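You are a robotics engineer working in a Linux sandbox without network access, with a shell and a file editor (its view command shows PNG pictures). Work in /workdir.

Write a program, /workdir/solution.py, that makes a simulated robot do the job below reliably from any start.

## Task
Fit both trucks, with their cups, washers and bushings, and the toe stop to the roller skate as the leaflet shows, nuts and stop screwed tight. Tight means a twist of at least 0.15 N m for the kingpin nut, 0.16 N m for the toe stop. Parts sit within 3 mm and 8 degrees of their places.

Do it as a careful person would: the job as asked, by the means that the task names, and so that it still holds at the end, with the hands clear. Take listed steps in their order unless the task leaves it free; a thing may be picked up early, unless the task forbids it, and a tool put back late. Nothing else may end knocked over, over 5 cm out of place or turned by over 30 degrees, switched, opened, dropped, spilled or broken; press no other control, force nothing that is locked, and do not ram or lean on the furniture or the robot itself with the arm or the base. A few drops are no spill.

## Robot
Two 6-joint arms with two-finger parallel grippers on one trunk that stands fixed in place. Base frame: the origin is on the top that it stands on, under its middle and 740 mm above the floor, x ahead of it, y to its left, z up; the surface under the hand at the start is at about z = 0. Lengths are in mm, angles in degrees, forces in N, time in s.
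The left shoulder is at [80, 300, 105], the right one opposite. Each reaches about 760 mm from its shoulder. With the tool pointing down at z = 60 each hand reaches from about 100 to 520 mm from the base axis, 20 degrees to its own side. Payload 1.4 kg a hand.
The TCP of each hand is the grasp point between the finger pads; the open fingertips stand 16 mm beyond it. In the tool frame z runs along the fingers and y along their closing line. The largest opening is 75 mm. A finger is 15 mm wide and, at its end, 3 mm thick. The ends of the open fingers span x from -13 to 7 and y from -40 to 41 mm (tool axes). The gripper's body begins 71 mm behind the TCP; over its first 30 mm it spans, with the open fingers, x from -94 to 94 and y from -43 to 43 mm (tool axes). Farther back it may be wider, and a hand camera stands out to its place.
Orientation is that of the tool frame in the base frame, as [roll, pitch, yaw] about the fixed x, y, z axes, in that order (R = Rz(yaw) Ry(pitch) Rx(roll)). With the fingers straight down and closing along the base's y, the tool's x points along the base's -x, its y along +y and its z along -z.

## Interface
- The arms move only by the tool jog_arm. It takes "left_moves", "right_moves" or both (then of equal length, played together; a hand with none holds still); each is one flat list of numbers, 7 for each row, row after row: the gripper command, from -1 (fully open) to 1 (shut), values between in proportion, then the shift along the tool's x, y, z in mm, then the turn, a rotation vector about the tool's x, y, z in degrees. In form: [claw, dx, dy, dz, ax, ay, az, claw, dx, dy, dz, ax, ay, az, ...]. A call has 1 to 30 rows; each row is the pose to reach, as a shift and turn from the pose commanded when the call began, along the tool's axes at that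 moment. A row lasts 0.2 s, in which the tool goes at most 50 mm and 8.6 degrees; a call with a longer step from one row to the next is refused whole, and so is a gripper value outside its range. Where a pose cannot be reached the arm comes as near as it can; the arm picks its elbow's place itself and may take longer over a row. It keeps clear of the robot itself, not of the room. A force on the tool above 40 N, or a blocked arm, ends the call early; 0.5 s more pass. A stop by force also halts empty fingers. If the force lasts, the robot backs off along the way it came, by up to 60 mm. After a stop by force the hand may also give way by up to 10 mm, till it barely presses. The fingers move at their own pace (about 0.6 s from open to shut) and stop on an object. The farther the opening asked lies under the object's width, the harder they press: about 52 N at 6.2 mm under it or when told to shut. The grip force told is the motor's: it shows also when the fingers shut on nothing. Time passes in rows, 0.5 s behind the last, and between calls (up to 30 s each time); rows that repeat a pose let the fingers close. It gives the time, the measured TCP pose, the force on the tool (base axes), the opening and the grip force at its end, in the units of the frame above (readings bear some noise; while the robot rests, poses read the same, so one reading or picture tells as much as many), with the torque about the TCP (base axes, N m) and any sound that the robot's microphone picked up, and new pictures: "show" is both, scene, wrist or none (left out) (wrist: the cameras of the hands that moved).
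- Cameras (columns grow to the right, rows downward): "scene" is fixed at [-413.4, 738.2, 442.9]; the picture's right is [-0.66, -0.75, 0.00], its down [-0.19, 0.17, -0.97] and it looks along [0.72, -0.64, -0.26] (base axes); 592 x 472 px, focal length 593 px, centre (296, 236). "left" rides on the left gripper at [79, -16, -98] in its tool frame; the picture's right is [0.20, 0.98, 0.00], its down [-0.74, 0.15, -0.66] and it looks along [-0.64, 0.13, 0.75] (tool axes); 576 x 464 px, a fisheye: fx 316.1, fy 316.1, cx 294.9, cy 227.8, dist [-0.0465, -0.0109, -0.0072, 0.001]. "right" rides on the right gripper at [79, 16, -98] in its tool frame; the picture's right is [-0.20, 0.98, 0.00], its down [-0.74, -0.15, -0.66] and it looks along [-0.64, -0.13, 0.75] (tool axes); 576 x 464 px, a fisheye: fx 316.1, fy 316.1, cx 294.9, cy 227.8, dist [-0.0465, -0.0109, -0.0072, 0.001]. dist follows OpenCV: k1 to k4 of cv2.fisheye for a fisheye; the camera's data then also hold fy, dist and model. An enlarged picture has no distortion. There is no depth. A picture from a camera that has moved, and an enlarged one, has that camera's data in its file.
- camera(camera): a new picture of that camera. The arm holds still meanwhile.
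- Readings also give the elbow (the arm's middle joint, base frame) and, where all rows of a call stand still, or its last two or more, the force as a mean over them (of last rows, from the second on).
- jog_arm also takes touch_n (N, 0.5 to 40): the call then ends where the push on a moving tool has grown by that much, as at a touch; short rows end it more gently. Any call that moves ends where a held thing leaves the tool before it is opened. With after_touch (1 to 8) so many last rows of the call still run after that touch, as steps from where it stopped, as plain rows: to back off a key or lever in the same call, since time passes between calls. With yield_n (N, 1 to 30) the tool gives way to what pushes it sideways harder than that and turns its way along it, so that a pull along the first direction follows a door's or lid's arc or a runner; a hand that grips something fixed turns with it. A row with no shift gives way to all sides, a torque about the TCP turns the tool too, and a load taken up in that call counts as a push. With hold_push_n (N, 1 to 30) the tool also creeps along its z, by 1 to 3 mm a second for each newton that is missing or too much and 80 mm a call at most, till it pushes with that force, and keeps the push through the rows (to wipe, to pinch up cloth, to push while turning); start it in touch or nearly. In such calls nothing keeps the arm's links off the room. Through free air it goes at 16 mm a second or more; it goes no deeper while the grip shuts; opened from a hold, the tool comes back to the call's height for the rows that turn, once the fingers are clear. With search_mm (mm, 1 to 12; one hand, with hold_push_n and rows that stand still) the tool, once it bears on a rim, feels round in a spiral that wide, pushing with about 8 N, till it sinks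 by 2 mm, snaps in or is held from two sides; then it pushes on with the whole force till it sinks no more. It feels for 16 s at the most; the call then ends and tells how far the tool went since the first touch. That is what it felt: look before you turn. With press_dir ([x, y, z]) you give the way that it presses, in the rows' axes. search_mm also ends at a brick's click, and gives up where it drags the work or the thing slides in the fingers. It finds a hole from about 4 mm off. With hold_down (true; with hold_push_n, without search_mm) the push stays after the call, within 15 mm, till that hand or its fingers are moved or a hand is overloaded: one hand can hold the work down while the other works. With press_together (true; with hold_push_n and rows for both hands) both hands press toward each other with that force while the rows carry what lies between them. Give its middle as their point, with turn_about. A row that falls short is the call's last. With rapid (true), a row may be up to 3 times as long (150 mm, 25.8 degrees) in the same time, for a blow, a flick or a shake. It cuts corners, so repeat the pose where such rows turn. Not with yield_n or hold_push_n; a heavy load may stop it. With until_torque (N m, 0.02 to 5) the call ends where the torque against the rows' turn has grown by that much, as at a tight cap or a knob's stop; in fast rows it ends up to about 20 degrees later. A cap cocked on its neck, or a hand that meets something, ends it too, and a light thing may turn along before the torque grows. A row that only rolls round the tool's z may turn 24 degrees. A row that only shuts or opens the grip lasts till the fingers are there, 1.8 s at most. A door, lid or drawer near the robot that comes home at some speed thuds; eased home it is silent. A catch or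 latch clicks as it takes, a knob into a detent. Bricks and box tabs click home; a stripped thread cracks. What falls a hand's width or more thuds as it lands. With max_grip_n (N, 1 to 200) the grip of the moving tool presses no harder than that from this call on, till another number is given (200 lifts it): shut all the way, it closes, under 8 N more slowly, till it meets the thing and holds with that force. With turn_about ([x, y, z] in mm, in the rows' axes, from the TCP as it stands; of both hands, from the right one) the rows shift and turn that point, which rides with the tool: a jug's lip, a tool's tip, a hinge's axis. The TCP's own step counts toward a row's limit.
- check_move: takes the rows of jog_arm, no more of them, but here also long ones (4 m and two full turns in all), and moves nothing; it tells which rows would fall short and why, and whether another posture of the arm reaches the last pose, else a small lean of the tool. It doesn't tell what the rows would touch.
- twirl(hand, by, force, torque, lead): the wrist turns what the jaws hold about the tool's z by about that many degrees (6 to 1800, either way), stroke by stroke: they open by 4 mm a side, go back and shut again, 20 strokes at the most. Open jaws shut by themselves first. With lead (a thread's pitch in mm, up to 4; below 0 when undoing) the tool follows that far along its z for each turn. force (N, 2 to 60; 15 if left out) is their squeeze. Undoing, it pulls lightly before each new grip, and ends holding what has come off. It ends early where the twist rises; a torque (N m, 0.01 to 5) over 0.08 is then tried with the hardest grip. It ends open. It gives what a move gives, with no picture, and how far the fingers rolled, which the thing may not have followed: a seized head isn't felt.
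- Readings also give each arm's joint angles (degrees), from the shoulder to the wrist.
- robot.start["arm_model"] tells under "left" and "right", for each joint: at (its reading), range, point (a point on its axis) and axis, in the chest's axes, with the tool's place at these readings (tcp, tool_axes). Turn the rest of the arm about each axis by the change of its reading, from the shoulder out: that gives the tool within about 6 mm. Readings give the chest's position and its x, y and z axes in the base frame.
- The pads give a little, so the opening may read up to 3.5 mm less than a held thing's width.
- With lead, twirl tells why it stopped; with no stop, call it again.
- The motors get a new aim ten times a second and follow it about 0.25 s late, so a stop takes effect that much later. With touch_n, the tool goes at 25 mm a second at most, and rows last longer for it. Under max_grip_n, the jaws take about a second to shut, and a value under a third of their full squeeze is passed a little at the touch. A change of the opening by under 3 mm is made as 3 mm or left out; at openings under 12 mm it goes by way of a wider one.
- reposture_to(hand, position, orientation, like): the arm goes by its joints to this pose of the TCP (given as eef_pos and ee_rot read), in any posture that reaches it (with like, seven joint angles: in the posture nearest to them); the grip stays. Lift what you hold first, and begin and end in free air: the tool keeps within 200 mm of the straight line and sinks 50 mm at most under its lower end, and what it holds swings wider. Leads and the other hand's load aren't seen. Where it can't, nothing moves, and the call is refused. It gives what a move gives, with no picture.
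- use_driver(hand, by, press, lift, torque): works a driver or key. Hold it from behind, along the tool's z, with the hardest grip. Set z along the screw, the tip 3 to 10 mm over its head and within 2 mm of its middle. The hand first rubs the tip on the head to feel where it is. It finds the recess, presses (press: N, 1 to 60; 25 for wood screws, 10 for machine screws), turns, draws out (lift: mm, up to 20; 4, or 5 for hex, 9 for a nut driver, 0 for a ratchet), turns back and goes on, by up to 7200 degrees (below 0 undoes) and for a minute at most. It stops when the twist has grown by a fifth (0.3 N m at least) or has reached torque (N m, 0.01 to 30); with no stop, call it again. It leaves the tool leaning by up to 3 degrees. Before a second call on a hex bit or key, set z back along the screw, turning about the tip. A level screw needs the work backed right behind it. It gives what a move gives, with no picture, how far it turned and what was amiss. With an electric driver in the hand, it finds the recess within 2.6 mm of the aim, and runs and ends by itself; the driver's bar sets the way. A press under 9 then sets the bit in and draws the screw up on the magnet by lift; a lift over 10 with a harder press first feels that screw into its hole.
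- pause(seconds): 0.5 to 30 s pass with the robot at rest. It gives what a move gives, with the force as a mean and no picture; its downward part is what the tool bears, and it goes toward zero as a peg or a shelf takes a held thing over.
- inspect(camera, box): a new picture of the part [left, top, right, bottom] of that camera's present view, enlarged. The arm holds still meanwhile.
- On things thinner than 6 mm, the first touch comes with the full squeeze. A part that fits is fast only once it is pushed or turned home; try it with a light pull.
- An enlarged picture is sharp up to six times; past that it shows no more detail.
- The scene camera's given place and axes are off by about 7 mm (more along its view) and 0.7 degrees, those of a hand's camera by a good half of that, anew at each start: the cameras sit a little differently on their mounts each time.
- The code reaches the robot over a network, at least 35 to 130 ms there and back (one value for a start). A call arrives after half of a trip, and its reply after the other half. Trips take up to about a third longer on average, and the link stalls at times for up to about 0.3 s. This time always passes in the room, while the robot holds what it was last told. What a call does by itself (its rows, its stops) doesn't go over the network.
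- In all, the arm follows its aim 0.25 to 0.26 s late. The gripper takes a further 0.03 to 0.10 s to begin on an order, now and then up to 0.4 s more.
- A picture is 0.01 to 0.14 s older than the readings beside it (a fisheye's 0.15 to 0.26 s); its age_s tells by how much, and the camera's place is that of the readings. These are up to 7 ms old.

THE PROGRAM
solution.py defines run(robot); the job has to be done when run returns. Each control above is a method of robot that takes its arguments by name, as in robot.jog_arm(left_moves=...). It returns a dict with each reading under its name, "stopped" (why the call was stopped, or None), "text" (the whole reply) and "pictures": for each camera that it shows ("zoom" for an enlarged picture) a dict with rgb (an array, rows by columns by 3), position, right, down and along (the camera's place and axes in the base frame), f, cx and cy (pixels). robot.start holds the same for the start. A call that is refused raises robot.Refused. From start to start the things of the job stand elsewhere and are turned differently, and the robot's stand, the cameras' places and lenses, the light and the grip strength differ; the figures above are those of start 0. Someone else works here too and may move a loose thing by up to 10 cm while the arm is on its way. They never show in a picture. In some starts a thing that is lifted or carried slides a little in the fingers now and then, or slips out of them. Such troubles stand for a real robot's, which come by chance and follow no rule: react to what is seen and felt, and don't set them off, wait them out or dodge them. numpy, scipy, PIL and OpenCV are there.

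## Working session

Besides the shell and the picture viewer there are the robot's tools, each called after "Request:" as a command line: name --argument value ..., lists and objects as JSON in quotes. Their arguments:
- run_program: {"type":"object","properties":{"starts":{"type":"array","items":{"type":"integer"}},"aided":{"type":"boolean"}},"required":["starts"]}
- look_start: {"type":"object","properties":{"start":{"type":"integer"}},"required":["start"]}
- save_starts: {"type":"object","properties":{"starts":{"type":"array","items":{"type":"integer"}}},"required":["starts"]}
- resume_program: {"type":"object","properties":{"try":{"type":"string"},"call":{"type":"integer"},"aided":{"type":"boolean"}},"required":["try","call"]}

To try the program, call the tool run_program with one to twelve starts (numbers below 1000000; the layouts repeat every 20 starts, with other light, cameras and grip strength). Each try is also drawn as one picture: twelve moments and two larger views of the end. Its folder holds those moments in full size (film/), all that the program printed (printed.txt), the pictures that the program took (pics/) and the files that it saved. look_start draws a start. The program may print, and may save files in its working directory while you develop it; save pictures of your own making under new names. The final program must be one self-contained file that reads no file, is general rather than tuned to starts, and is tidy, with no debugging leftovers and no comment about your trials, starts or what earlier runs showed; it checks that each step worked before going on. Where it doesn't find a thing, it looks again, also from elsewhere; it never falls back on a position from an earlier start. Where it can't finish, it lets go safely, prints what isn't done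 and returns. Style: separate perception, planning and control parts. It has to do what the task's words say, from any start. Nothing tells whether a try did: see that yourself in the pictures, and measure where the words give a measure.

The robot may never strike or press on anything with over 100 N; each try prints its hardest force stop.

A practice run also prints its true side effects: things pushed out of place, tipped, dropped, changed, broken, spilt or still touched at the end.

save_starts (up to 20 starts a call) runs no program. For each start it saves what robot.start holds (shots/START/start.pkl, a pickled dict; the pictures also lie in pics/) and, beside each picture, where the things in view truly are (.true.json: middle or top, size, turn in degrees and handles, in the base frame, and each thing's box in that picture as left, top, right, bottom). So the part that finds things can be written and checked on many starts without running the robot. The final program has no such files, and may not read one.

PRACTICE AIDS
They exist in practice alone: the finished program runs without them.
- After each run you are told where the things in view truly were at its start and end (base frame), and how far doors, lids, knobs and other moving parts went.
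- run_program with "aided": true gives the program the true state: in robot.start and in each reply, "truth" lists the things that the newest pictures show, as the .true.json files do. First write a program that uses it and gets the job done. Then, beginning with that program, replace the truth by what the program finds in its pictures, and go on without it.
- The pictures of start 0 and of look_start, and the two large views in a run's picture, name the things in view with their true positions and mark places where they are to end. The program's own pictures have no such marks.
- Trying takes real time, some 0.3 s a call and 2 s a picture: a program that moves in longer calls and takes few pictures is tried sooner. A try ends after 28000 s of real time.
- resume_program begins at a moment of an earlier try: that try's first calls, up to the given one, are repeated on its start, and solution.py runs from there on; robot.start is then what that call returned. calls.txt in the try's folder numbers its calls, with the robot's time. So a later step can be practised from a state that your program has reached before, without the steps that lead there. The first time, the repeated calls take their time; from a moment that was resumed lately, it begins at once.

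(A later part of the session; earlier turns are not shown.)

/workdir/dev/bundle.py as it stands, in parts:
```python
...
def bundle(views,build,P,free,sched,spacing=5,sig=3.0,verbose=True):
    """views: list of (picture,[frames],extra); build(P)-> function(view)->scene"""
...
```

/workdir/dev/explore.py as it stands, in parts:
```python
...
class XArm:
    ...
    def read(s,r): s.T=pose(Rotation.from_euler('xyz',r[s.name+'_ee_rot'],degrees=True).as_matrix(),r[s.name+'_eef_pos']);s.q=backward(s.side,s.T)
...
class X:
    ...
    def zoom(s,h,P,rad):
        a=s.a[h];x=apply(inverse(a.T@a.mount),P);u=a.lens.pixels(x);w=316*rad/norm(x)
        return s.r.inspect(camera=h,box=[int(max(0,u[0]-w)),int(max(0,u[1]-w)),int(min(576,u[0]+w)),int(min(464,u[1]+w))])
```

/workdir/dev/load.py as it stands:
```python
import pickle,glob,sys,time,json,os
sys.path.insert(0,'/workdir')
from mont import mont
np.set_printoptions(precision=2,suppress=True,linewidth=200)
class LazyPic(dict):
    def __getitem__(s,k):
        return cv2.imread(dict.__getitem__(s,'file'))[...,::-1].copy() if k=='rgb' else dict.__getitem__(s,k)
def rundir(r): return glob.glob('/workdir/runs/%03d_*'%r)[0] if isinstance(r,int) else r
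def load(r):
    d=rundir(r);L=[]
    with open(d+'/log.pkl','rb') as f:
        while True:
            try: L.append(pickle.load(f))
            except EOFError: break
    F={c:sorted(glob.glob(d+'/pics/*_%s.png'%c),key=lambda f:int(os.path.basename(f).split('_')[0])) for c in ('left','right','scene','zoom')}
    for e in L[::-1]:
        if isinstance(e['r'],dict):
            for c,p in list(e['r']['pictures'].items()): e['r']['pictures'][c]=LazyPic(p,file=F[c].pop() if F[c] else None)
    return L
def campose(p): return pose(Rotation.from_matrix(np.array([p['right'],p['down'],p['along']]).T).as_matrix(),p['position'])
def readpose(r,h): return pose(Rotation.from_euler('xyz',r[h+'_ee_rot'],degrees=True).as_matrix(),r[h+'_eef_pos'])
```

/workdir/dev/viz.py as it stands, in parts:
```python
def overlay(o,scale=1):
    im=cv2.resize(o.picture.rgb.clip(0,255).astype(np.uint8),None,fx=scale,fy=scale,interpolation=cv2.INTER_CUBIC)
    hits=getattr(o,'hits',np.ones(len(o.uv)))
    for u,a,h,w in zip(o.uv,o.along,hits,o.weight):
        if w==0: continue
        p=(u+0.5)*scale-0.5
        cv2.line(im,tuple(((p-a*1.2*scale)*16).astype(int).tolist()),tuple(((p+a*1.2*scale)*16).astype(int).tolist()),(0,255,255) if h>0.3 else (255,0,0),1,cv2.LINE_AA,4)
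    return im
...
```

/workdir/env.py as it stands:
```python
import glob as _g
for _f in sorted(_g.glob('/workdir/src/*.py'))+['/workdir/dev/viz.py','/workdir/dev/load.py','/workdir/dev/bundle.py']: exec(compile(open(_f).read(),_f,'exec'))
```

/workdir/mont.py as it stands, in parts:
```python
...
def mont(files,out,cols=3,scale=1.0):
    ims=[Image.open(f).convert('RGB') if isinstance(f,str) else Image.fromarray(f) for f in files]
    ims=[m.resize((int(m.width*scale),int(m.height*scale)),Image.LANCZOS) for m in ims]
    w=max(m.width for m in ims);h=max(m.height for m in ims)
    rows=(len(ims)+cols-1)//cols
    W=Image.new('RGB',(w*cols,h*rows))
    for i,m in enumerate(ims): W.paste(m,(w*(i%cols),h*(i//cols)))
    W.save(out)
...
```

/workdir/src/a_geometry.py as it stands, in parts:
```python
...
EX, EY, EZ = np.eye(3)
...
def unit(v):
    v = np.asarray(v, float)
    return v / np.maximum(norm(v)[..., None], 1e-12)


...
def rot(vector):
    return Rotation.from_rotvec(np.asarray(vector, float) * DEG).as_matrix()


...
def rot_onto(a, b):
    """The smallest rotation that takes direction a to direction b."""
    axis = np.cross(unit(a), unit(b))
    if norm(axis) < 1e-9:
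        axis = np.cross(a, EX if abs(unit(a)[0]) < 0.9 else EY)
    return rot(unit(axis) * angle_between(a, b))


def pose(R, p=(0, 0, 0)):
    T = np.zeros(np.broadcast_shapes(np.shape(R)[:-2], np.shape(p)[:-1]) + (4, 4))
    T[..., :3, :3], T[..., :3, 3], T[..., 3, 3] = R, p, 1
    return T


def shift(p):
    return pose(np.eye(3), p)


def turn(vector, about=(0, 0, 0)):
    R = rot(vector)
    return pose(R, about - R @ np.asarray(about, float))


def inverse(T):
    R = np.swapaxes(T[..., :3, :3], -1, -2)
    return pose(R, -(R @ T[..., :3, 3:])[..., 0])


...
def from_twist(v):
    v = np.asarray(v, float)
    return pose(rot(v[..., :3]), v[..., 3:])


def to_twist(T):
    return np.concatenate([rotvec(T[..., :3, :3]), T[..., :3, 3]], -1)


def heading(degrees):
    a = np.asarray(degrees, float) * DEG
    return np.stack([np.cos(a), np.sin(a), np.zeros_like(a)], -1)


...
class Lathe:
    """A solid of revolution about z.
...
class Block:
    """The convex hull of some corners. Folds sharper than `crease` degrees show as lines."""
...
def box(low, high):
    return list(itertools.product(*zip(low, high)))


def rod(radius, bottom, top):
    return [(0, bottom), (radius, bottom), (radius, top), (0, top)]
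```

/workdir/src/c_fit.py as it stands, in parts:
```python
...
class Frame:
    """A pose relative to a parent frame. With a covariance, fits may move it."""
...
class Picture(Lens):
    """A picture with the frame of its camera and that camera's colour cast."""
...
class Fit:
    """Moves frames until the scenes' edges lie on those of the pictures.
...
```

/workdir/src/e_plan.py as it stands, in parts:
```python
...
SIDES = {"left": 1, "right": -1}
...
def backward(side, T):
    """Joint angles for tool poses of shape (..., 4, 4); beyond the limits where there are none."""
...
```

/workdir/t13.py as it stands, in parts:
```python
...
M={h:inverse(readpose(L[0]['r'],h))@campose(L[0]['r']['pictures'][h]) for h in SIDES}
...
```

View /workdir/pics/m.png

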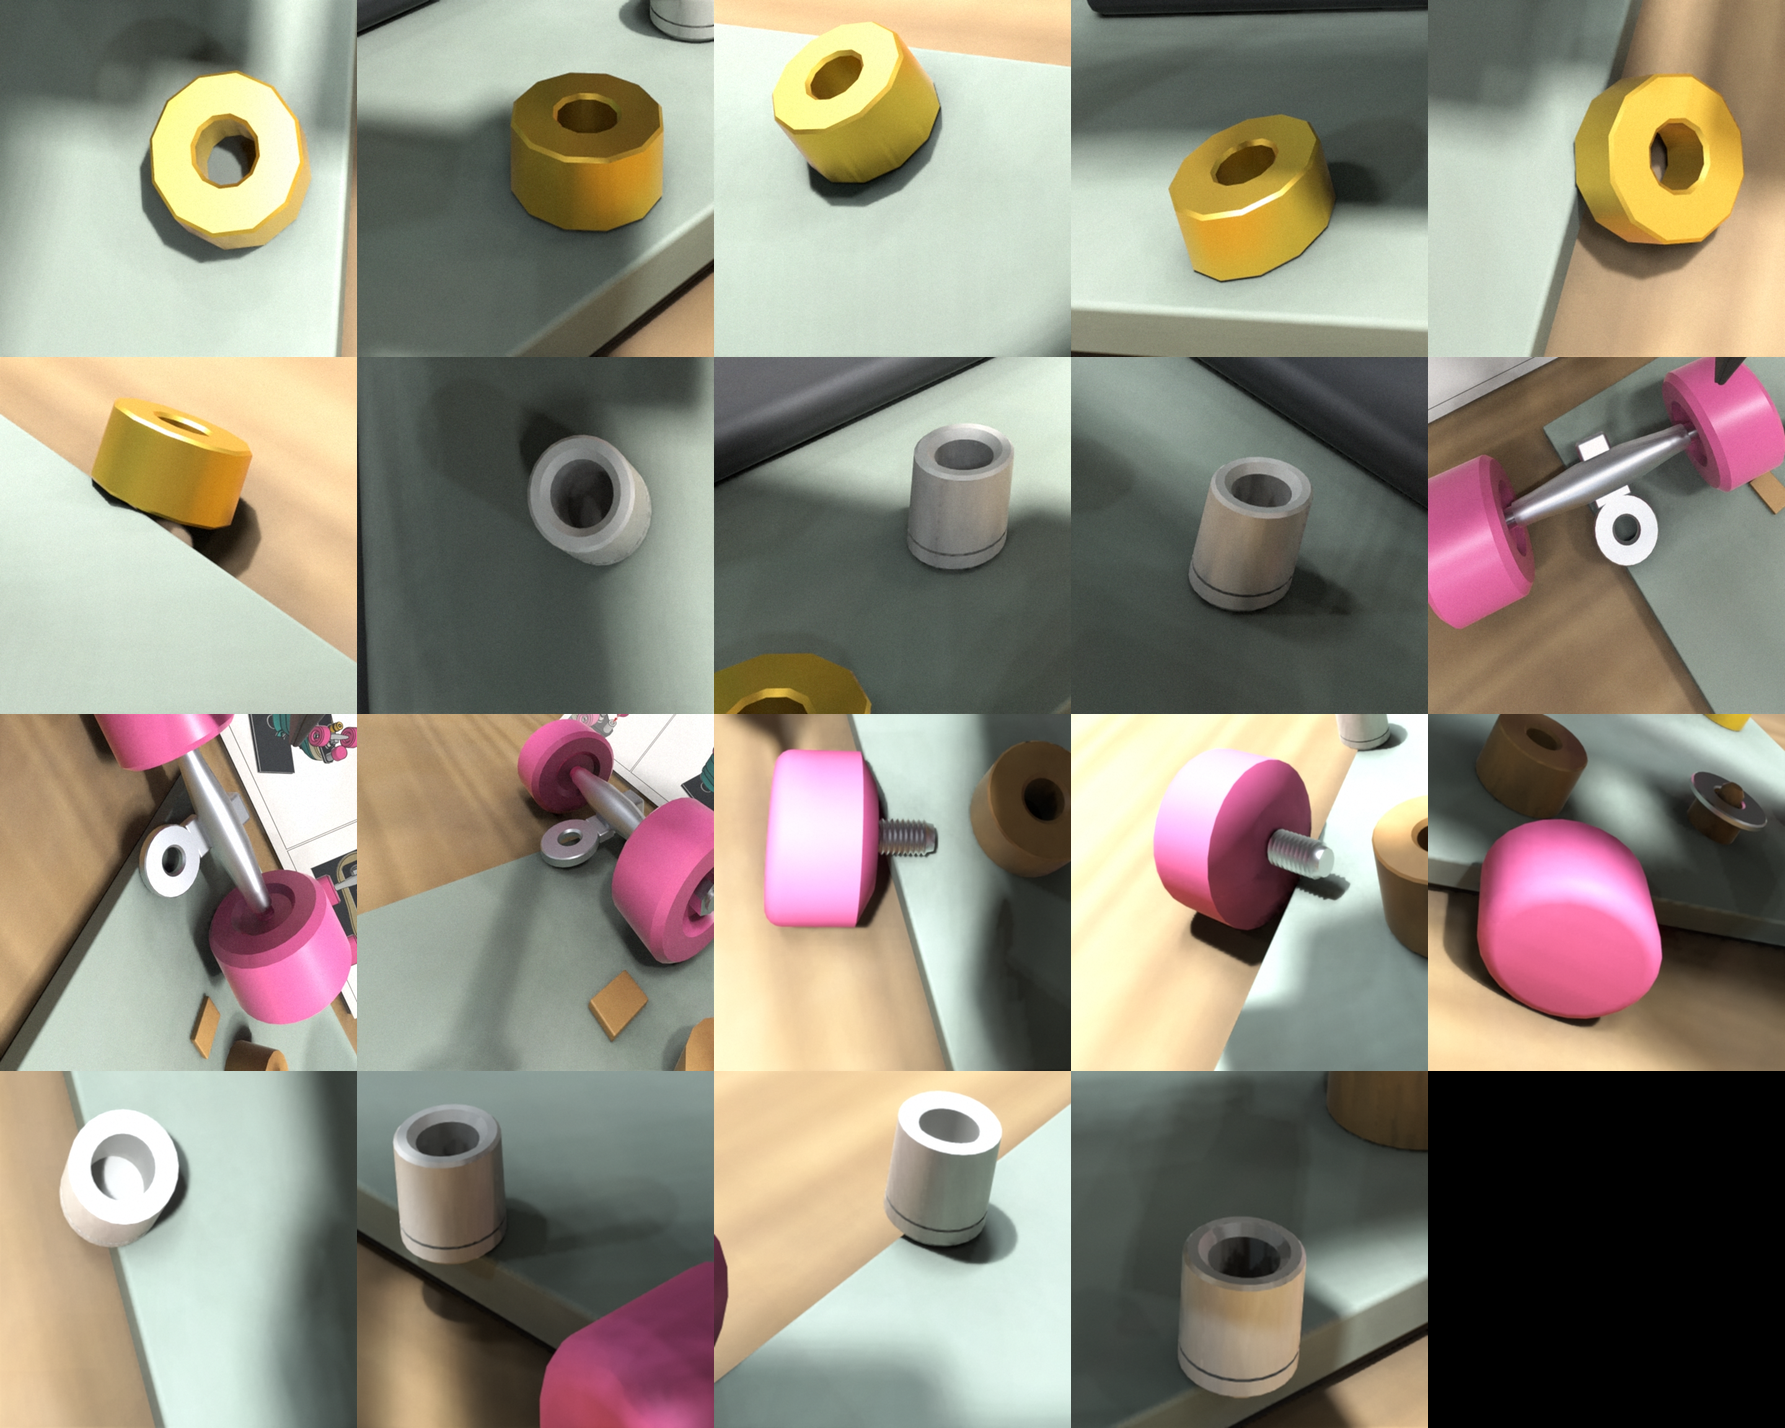

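```bash
cd /workdir && cat > t18.py <<'E'
exec(open('env.py').read())
L=load(7)
P=dict(nr=11,nh=5.5,ni=4.2,nc=.5,cr=7.5,ch=8,ci=4.6,cc=.6,cm=1.2,cl=-5.3,sr=19,st=19,sc=3,sb=-2,sk=-6,skr=9,ur=3.7,ub=-19,rr=12,ri=5,rh=2.5,ax=26,az=10,hr=7.5,hl=12,he=4,hy=38,wr=27,w0=40,w1=70,wc=3,wi=14,bw=5,bx=41,bt=2.5,bb=-2.5,pr=4)
def shapes(P):
    g=type('g',(),P);S={}
    S['nut']=[Lathe('yellow',[(g.ni,-g.nh),(g.nr-g.nc,-g.nh),(g.nr,g.nc-g.nh),(g.nr,g.nh-g.nc),(g.nr-g.nc,g.nh),(g.ni+.5,g.nh),(g.ni,g.nh-.5),(g.ni,-g.nh)],(6,))];S['nut2']=S['nut']
    S['cup']=[Lathe('white',[(0,-g.ch),(g.cr-g.cc,-g.ch),(g.cr,g.cc-g.ch),(g.cr,g.ch-g.cc),(g.cr-g.cc,g.ch),(g.ci+g.cm,g.ch),(g.ci,g.ch-g.cm),(g.ci,-5),(0,-5)],(3,6))]
    S['stop']=[Lathe('pink',[(0,g.sk),(g.skr,g.sk),(g.sr,g.sb),(g.sr,g.st-g.sc),(g.sr-.3*g.sc,g.st-.3*g.sc),(g.sr-g.sc,g.st),(0,g.st)],(2,)),Lathe('steel',[(0,g.ub),(g.ur-1,g.ub),(g.ur,g.ub+1),(g.ur,g.sk),(0,g.sk)])]
    A=pose(rot([-90,0,0]),[g.ax,0,g.az])
    S['truck']=[Lathe('steel',[(g.ri,-g.rh),(g.rr,-g.rh),(g.rr,g.rh),(g.ri,g.rh),(g.ri,-g.rh)],(0,1,2,3)),Lathe('steel',[(0,-g.hy),(g.he,-g.hy),(g.hr,-g.hl),(g.hr,g.hl),(g.he,g.hy),(0,g.hy)],at=A),Block('steel',box((11,-g.bw,g.bb),(g.bx,g.bw,g.bt))),Lathe('steel',rod(g.pr,-17.5,g.bb),at=shift([36,0,0]))]+[Lathe('pink',[(0,g.w0+6),(g.wi,g.w0+6),(g.wi,g.w0),(g.wr-g.wc,g.w0),(g.wr,g.w0+g.wc),(g.wr,g.w1-g.wc),(g.wr-g.wc,g.w1),(g.wi,g.w1),(g.wi,g.w1-6),(0,g.w1-6)],(2,7),at=A@turn([a,0,0])) for a in (0,180)]
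    return S
def build(P):
    S=shapes(P);return lambda v:[(S[v[2][0]],v[2][1])]
yz=lambda y:rot([0,0,y])
F={('nut','left'):pose(yz(58),[204,54,17.5]),('cup','left'):shift([222,8,20]),('cup','right'):shift([189,-93,20]),('stop','right'):pose(rot_onto(EZ,-heading(-21)),[179,-151,19])}
a=unit([.18,.98,-.11]);c=np.array([399,339,22.]);w=np.array([397,285,40.])+55*a-c;w=unit(w-a*(w@a));R=np.c_[w,a,np.cross(w,a)]@rot([0,41.5,0]);F['truck','left']=pose(R,c)@shift([-14.5,0,0])
F={k:Frame(T,[6,6,6,.5,.5,.5] if k[0] in('stop','truck') else [.01]*6) for k,T in F.items()}
views=[];corr={'left':[-1.5,.5,2.1,4,0,-2],'right':[1,1.5,.5,4,-3,5]};M={h:inverse(readpose(L[0]['r'],h))@campose(L[0]['r']['pictures'][h]) for h in SIDES}
for e in L:
    if e['name']=='inspect' and (e['tag'],e['kw']['camera']) in F:
        h=e['kw']['camera'];p=e['r']['pictures']['zoom'];f=F[e['tag'],h]
        c=Frame(campose(p)@inverse(M[h])@from_twist(corr[h])@M[h],[1.5,1.5,1.5,3,3,2]);v=(Picture(p,c),[c,f],(e['tag'],f,e['n']));views.append(v)
        c0=c.cov;c.cov=c0*np.array([9,9,1,9,9,1]);Fit([(v[0],build(P)(v))],[c],(150,60,20,8),60,8);c.cov=c0
for it in range(3): O=bundle(views,build,P,[k for k in P if k not in('cl','nh','ch','sr','wr')],[(14,[5,4,3,2]),(6,[2,1.5,1,.8])],sig=1)
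for v in views: print(v[2][2],to_twist(inverse(v[1][0].prior)@v[1][0].T))
mont([overlay(o)[::-1,::-1] for o in O],'pics/m.png',5,.62)
E
time python3 t18.py
```

```text
nr=10.96(0.03) ni=4.33(0.02) nc=0.40(0.03) cr=7.70(0.02) ci=4.52(0.02) cc=0.57(0.03) cm=1.28(0.03) st=18.93(0.49) sc=3.45(0.11) sb=-1.13(0.48) sk=-5.61(0.49) skr=10.39(0.26) ur=4.03(0.03) ub=-19.09(0.49) rr=13.03(0.03) ri=5.88(0.04) rh=2.65(0.07) ax=23.98(0.07) az=9.24(0.16) hr=7.78(0.04) hl=11.09(0.55) he=4.64(0.07) hy=38.69(0.12) w0=39.99(0.05) w1=70.14(0.09) wc=3.15(0.07) wi=14.87(0.04) bw=7.43(0.08) bx=38.60(0.12) bt=2.57(0.20) bb=-2.54(0.27) pr=4.59(0.22) | support 0.549
nr=10.96(0.03) ni=4.33(0.02) nc=0.39(0.03) cr=7.70(0.03) ci=4.53(0.02) cc=0.57(0.03) cm=1.28(0.03) st=19.33(0.49) sc=3.67(0.10) sb=-0.66(0.48) sk=-4.83(0.49) skr=11.49(0.22) ur=3.95(0.03) ub=-18.68(0.49) rr=13.04(0.03) ri=5.89(0.04) rh=2.62(0.06) ax=23.93(0.07) az=9.24(0.17) hr=7.84(0.04) hl=10.44(0.56) he=4.66(0.07) hy=38.68(0.13) w0=39.99(0.05) w1=70.15(0.09) wc=3.16(0.07) wi=14.87(0.04) bw=7.49(0.08) bx=38.56(0.12) bt=2.50(0.21) bb=-2.46(0.26) pr=4.55(0.27) | support 0.570
nr=10.97(0.03) ni=4.33(0.02) nc=0.40(0.03) cr=7.70(0.03) ci=4.53(0.02) cc=0.57(0.03) cm=1.28(0.03) st=19.82(0.49) sc=3.70(0.10) sb=-0.19(0.48) sk=-4.29(0.49) skr=11.79(0.22) ur=3.94(0.03) ub=-18.22(0.49) rr=13.04(0.03) ri=5.88(0.04) rh=2.62(0.06) ax=23.95(0.07) az=9.19(0.17) hr=7.89(0.04) hl=10.05(0.56) he=4.65(0.06) hy=38.68(0.13) w0=39.99(0.05) w1=70.15(0.09) wc=3.16(0.07) wi=14.87(0.04) bw=7.48(0.08) bx=38.55(0.12) bt=2.44(0.21) bb=-2.51(0.26) pr=4.53(0.25) | support 0.570
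36 [0.99 0.28 1.08 2.05 6.2  1.22]
39 [-0.29  0.91  0.21  1.3  -0.2  -0.82]
42 [ 1.29 -1.28 -1.03  1.    0.88 -1.88]
45 [-2.08 -1.01 -1.15  0.06 -1.32  2.18]
54 [ 0.93  0.27  0.86  2.6   4.84 -0.34]
57 [ 0.34  0.9   0.41  0.38  0.05 -1.64]
60 [-2.23 -1.14 -1.73  0.52 -2.6   0.81]
64 [ 0.29  0.67 -0.76 -1.49  2.9   0.37]
67 [ 0.91  0.6  -0.67  2.04 -1.61  3.25]
70 [-0.78  0.66 -1.08  1.7  -0.71 -0.12]
107 [ 0.08 -0.29 -1.66  0.52  0.41 -0.78]
110 [ 0.04  2.03  0.36  2.51  1.78 -1.46]
113 [-3.12  0.67 -0.17 -3.18 -0.73  8.42]
116 [ 0.86 -0.31  0.06 -2.73  3.29 -2.16]
119 [ 0.13 -1.33 -0.28 -2.17  0.78 -2.01]
122 [-0.08 -0.73  0.3  -1.46  1.65 -0.42]
126 [-1.68  1.15  0.39  1.84 -4.27  1.91]
real	0m5.977s
user	0m6.703s
sys	0m0.120s
```

View /workdir/pics/m.png

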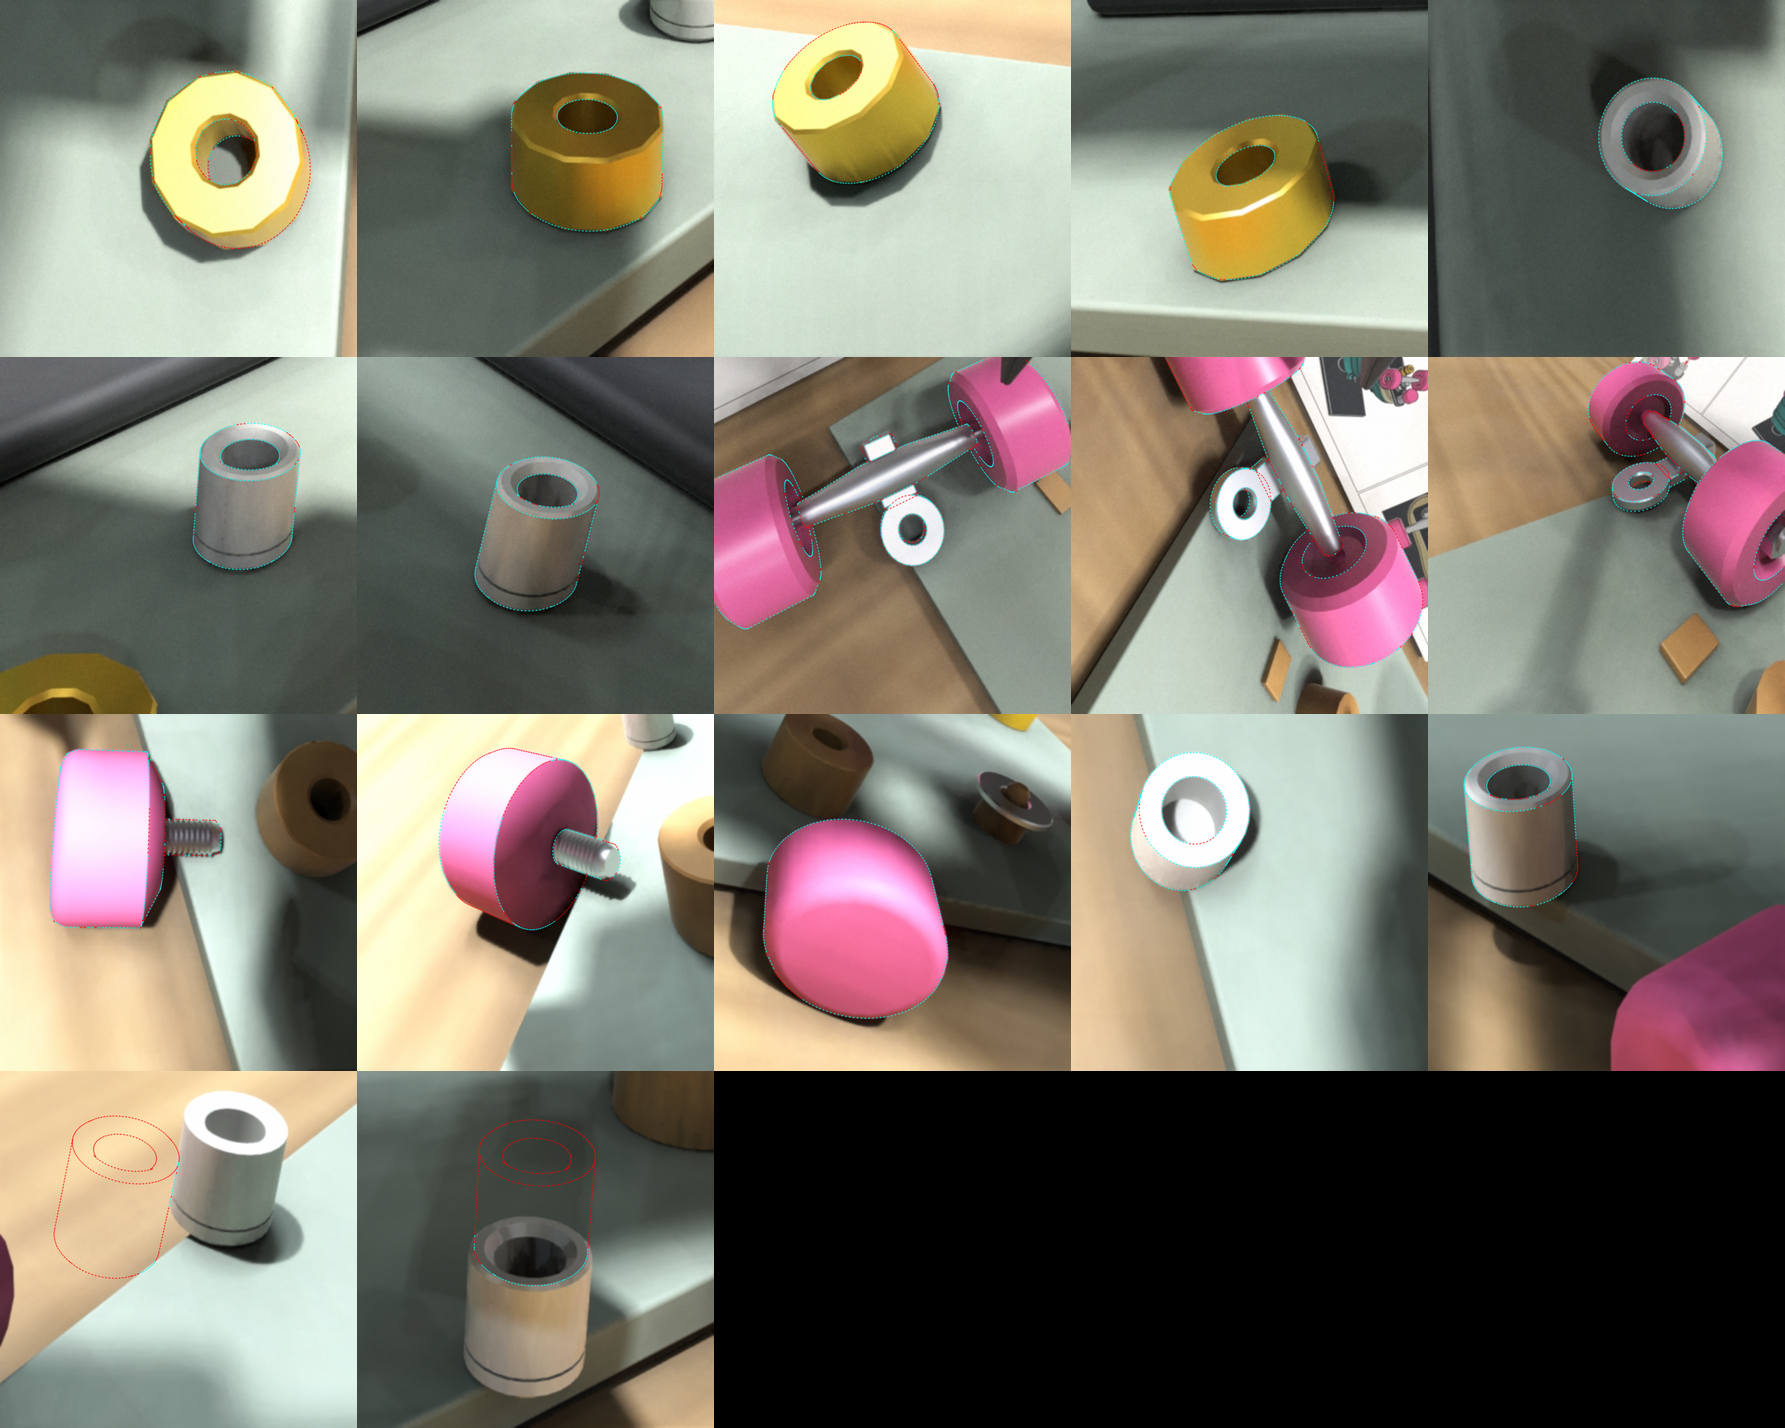

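```bash
cd /workdir && cat > t19.py <<'E'
__name__='x'
exec(open('t13.py').read())
P,Ts=pickle.load(open('skate2.pkl','rb'));mk=build(P)
Mt=M['left'].copy();Mt[:3,3]=[80.3,-17.1,-99.0];D=from_twist([-1.5,1,2,2,0,0]);T0=None;O=[]
for e in L:
    if e['name']=='jog_arm': last=e['r']
    if e['tag']=='friction' and e['name']=='inspect':
        p=e['r']['pictures']['zoom'];T=readpose(last,'left');Tc=campose(p)@inverse(M['left'])
        tool=Frame(T@D,[1,1,1,4,4,4]);v=(Picture(p,Frame(Mt,parent=tool)),[tool]);f=Fit([(v[0],mk(v))],[tool],(40,16,6,4) if T0 is None else (10,4,3),30,4);D=inverse(T)@tool.T
        if T0 is None: T0=(T,tool.T,Tc);print(np.sqrt(np.diag(f.cov)))
        O.append(f.outlines[0])
        print(e['n'],backward(1,T)-backward(1,T0[0]),backward(1,tool.T)-backward(1,T0[1])-backward(1,T)+backward(1,T0[0]),(tool.T-T0[1]-T+T0[0])[:3,3],(Tc-T0[2]-T+T0[0])[:3,3],'%.2f'%O[-1].hits.mean())
mont([overlay(o) for o in O[::12]],'pics/m.png',3,.7)
E
time python3 t19.py
```

```text
[0.09 0.14 0.07 0.14 0.13 0.16]
130 [0. 0. 0. 0. 0. 0.] [0. 0. 0. 0. 0. 0.] [0. 0. 0.] [0. 0. 0.] 0.68
133 [0. 0. 0. 0. 0. 0.] [-0.02  0.04 -0.07  0.06 -0.03  0.  ] [0.04 0.   0.03] [0. 0. 0.] 0.68
136 [ 0.28  0.01  0.02 -0.13  0.05  0.06] [-0.03  0.04 -0.03  0.   -0.04 -0.05] [ 0.2  -0.06 -0.08] [ 0.25  0.4  -0.16] 0.67
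139 [ 0.29  0.46 -0.42  0.26  0.08  0.22] [-0.05  0.03 -0.02 -0.   -0.08 -0.06] [ 0.16 -0.03 -0.01] [0.26 0.15 0.05] 0.68
142 [ 0.63  0.82 -0.85  0.73  0.21  0.26] [-0.03 -0.32  0.37 -0.46 -0.18  0.08] [-0.16 -0.41  0.7 ] [ 0.62 -0.11 -0.11] 0.68
145 [ 0.82  1.   -1.1   0.9   0.22  0.4 ] [-0.05  0.07 -0.09  0.05 -0.09 -0.03] [ 0.15 -0.09  0.07] [ 0.17  0.28 -0.09] 0.68
148 [ 0.92  1.   -1.07  0.87  0.22  0.4 ] [-0.01  0.05 -0.09  0.05 -0.02  0.02] [ 0.06 -0.06  0.17] [0.09 0.27 0.02] 0.68
151 [ 0.87  1.04 -1.16  1.02  0.2   0.37] [-0.03  0.12 -0.18  0.11 -0.08  0.05] [ 0.08 -0.24  0.13] [ 0.08  0.21 -0.03] 0.69
154 [ 0.83  1.08 -1.21  1.03  0.23  0.41] [ 0.03  0.09 -0.14  0.08 -0.1   0.01] [-0.19 -0.49  0.1 ] [ 0.15  0.31 -0.04] 0.69
157 [ 0.71  0.83 -0.64  0.42  0.19  0.24] [ 0.2   0.2  -0.27  0.18  0.01  0.1 ] [-0.64 -1.16  0.02] [ 0.35  0.04 -0.4 ] 0.69
160 [ 0.55  0.84 -0.71  0.47  0.16  0.2 ] [ 0.33  0.2  -0.25  0.19  0.01  0.14] [-1.28 -1.76 -0.11] [ 0.01 -0.26 -0.34] 0.69
163 [ 0.23  0.5  -0.27 -0.03 -0.12  0.1 ] [ 0.43  0.1  -0.12  0.06  0.15  0.15] [-1.46 -1.9  -0.01] [ 0.05 -0.13 -0.28] 0.69
166 [ 0.24  0.55 -0.62  0.17 -0.04  0.19] [ 0.35  0.03 -0.01  0.01  0.08  0.03] [-1.32 -1.51 -0.15] [ 0.12  0.1  -0.36] 0.68
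169 [ 0.01  0.06  0.05 -0.42 -0.32 -0.15] [ 0.39 -0.03  0.13 -0.16  0.04  0.  ] [-1.38 -1.93 -0.28] [ 0.28  0.02 -0.7 ] 0.68
172 [-0.19  0.06  0.14 -0.5  -0.45 -0.3 ] [ 0.37 -0.    0.   -0.03  0.08  0.07] [-1.4  -1.64 -0.  ] [ 0.33  0.18 -0.07] 0.67
175 [-0.2   0.04  0.15 -0.5  -0.46 -0.31] [ 0.34 -0.01  0.04 -0.07  0.1   0.07] [-1.2  -1.54 -0.03] [ 0.29  0.05 -0.01] 0.67
178 [-0.59 -0.45  0.59 -0.93 -0.88 -0.68] [ 0.32 -0.03  0.13 -0.11  0.04 -0.05] [-1.18 -1.47 -0.49] [-0.12  0.05 -0.47] 0.67
181 [-0.78 -0.47  0.66 -0.88 -1.   -0.82] [ 0.29  0.    0.05 -0.12 -0.03 -0.05] [-0.98 -1.67 -0.14] [ 0.24 -0.36  0.22] 0.67
184 [-1.17 -0.83  1.01 -1.36 -1.59 -1.26] [ 0.37  0.2  -0.15  0.12  0.12  0.06] [-1.08 -1.79 -0.73] [ 0.16 -0.12 -0.15] 0.68
187 [-1.04 -0.75  0.82 -1.16 -1.47 -1.24] [ 0.18 -0.03  0.08 -0.1  -0.06 -0.04] [-0.76 -1.12 -0.28] [ 0.15  0.01 -0.11] 0.68
190 [-0.93 -0.83  0.97 -1.24 -1.4  -1.15] [ 0.08  0.04 -0.01 -0.04 -0.13 -0.13] [-0.3  -0.79 -0.23] [ 0.15 -0.13 -0.13] 0.68
193 [-0.84 -0.84  1.02 -1.26 -1.4  -1.16] [-0.03  0.1  -0.12  0.05 -0.14 -0.08] [ 0.1  -0.41 -0.12] [ 0.19 -0.1  -0.04] 0.68
196 [-0.54 -0.24 -0.01 -0.25 -1.01 -0.72] [ 0.01  0.03  0.03 -0.04 -0.03 -0.04] [ 0.08 -0.26 -0.37] [ 0.23  0.13 -0.35] 0.67
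199 [-0.54 -0.23  0.04 -0.3  -1.01 -0.72] [-0.01  0.01  0.07 -0.08 -0.07 -0.06] [ 0.13 -0.27 -0.41] [ 0.24  0.13 -0.32] 0.67
202 [-0.26 -0.24  0.18 -0.33 -0.89 -0.58] [ 0.05  0.03 -0.03 -0.02 -0.03 -0.01] [-0.09 -0.45 -0.08] [ 0.21 -0.1   0.04] 0.68
real	0m6.263s
user	0m6.081s
sys	0m0.330s
```

View /workdir/pics/m.png

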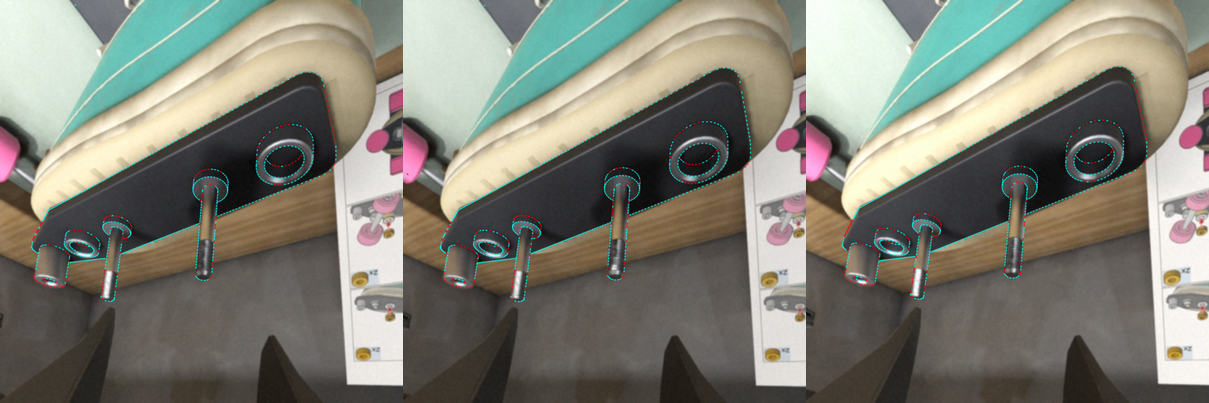

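```bash
cd /workdir && cat > t20.py <<'E'
exec(open('env.py').read())
im=np.full((1150,700,3),255,np.uint8);px=lambda x,y:(int(x+350),int(575-y))
cv2.rectangle(im,px(-130,330),px(130,-330),(150,200,150),2);cv2.rectangle(im,px(-45,115),px(45,-115),(0,150,150),2);cv2.line(im,px(157,78),px(157,498),(0,0,0),2);BO={};names=set()
for s in range(20):
    D={}
    for f in glob.glob('shots/%d/pics/*.true.json'%s):
        j=json.load(open(f));j=j if isinstance(j,list) else j.get('things',j)
        for t in j:
            names.add(t['name'])
            if 'tilt' in t and 'centre' in t: D[t['name'],tuple(t['centre'])]=t
    W=[k[1] for k in D if 'washer' in k[0]];y=max(w[1] for w in W);b=[k[1] for k in D if 'board' in k[0]]
    ys=sorted(w[1] for w in W);B=np.array([W[0][0]+95,(ys[0]+ys[-1])/2 if len(ys)==4 else (ys[-1]-300 if ys[-1]>100 else ys[0]+300)]);BO[s]=B
    print(s,B,' '.join('%s(%d,%d,t%d)'%(k[0].split()[-1],*(np.array(k[1][:2])-B),t['tilt']) for k,t in D.items() if t['tilt']>3 and t['size'][0]<60))
    for k,t in D.items():
        c={'cup':(0,0,0),'bushing':(230,200,0),'nut':(150,90,0),'truck':(255,0,200),'stop':(255,0,0),'washer':(0,0,255)}.get(k[0].split()[-1])
        if c: cv2.circle(im,px(*(np.array(k[1][:2])-B)),int(t['size'][0]/2),c,2)
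print(names);cv2.imwrite('pics/m.png',np.rot90(im)[...,::-1])
E
python3 t20.py
```

```text
0 [318.  18.] truck(76,312,t25) bushing(-141,-97,t38) truck(82,-335,t30) nut(-139,254,t53)
1 [318. -82.] truck(49,329,t19) bushing(-35,339,t48) truck(17,-350,t28) nut(-140,134,t45)
2 [368.  18.] bushing(58,-367,t180) bushing(-149,-281,t90)
3 [368. -32.] truck(8,397,t26) bushing(-152,55,t90) truck(121,-248,t19) nut(-139,-93,t47)
4 [368.  68.] truck(104,286,t26) bushing(-154,313,t180) bushing(-157,-177,t180)
5 [368.  18.] truck(41,287,t26) bushing(-74,357,t180) truck(54,-333,t19)
6 [368. -32.] truck(64,287,t22)
7 [318. 118.] truck(53,305,t26) bushing(-27,354,t90) bushing(-149,-77,t90) truck(73,-294,t26) bushing(160,-238,t180) nut(-143,-22,t90)
8 [318.  18.] truck(81,321,t19) nut(-140,97,t39) stop(-139,-169,t92)
9 [368.  68.] bushing(-140,250,t44) truck(82,-281,t26)
10 [368. -82.] truck(130,253,t62) truck(90,-302,t19) nut(-143,132,t90)
11 [318.  18.] truck(75,302,t19) bushing(-32,356,t180) stop(-48,-185,t92)
12 [368. -32.] truck(59,259,t20) bushing(-152,-111,t90)
13 [368. -32.] cup(-121,357,t92) bushing(-139,-102,t51)
14 [368. -82.] truck(74,287,t26) bushing(-30,347,t90) truck(83,-255,t26) bushing(-150,-219,t90) nut(-144,-107,t90)
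15 [318. -32.] bushing(-148,337,t90) truck(85,315,t27) truck(48,-309,t26) stop(-194,-166,t180)
16 [318.  18.] truck(84,289,t26) bushing(69,-341,t42) truck(173,-285,t26)
17 [318.  18.] cup(-65,350,t92) truck(56,347,t26) bushing(55,-346,t90) nut(-140,-32,t39) stop(-193,-173,t180)
18 [318. -82.] cup(-151,-31,t90) truck(59,325,t19) bushing(-140,-259,t47) truck(96,-356,t28) bushing(48,-256,t10)
19 [268. -32.] truck(-4,379,t15) truck(124,-273,t19)
{'right wheel of the front truck', 'yellow bushing', 'right wheel of the rear truck', 'toe stop', 'left wheel of the rear truck', 'pivot cup', 'skate truck', 'kingpin nut', 'left wheel of the front truck', 'cushion washer'}
```

View /workdir/pics/m.png

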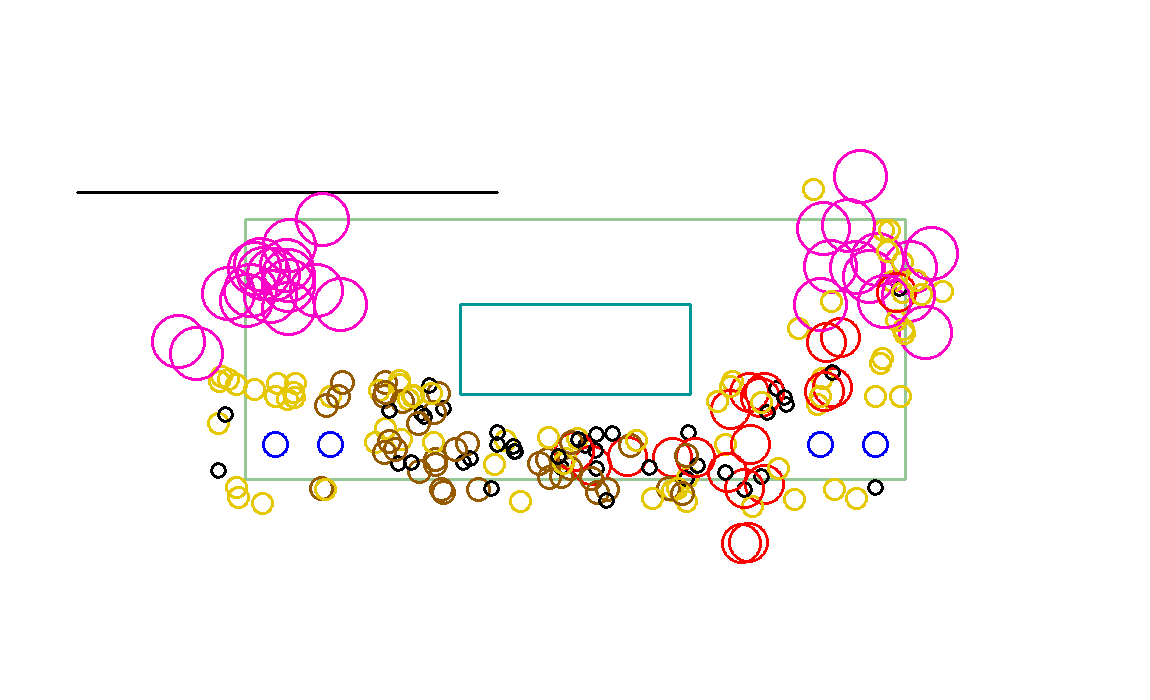

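```bash
cd /workdir && cat > t12.py <<'E'
exec(open('env.py').read())
F=sorted(glob.glob('runs/006_start2/pics/*zoom.png'));print(len(F))
mont([cv2.imread(f)[::-1,::-1,::-1] for f in F[:24]],'pics/m.png',6,0.5)
E
python3 t12.py
```

```text
23
```

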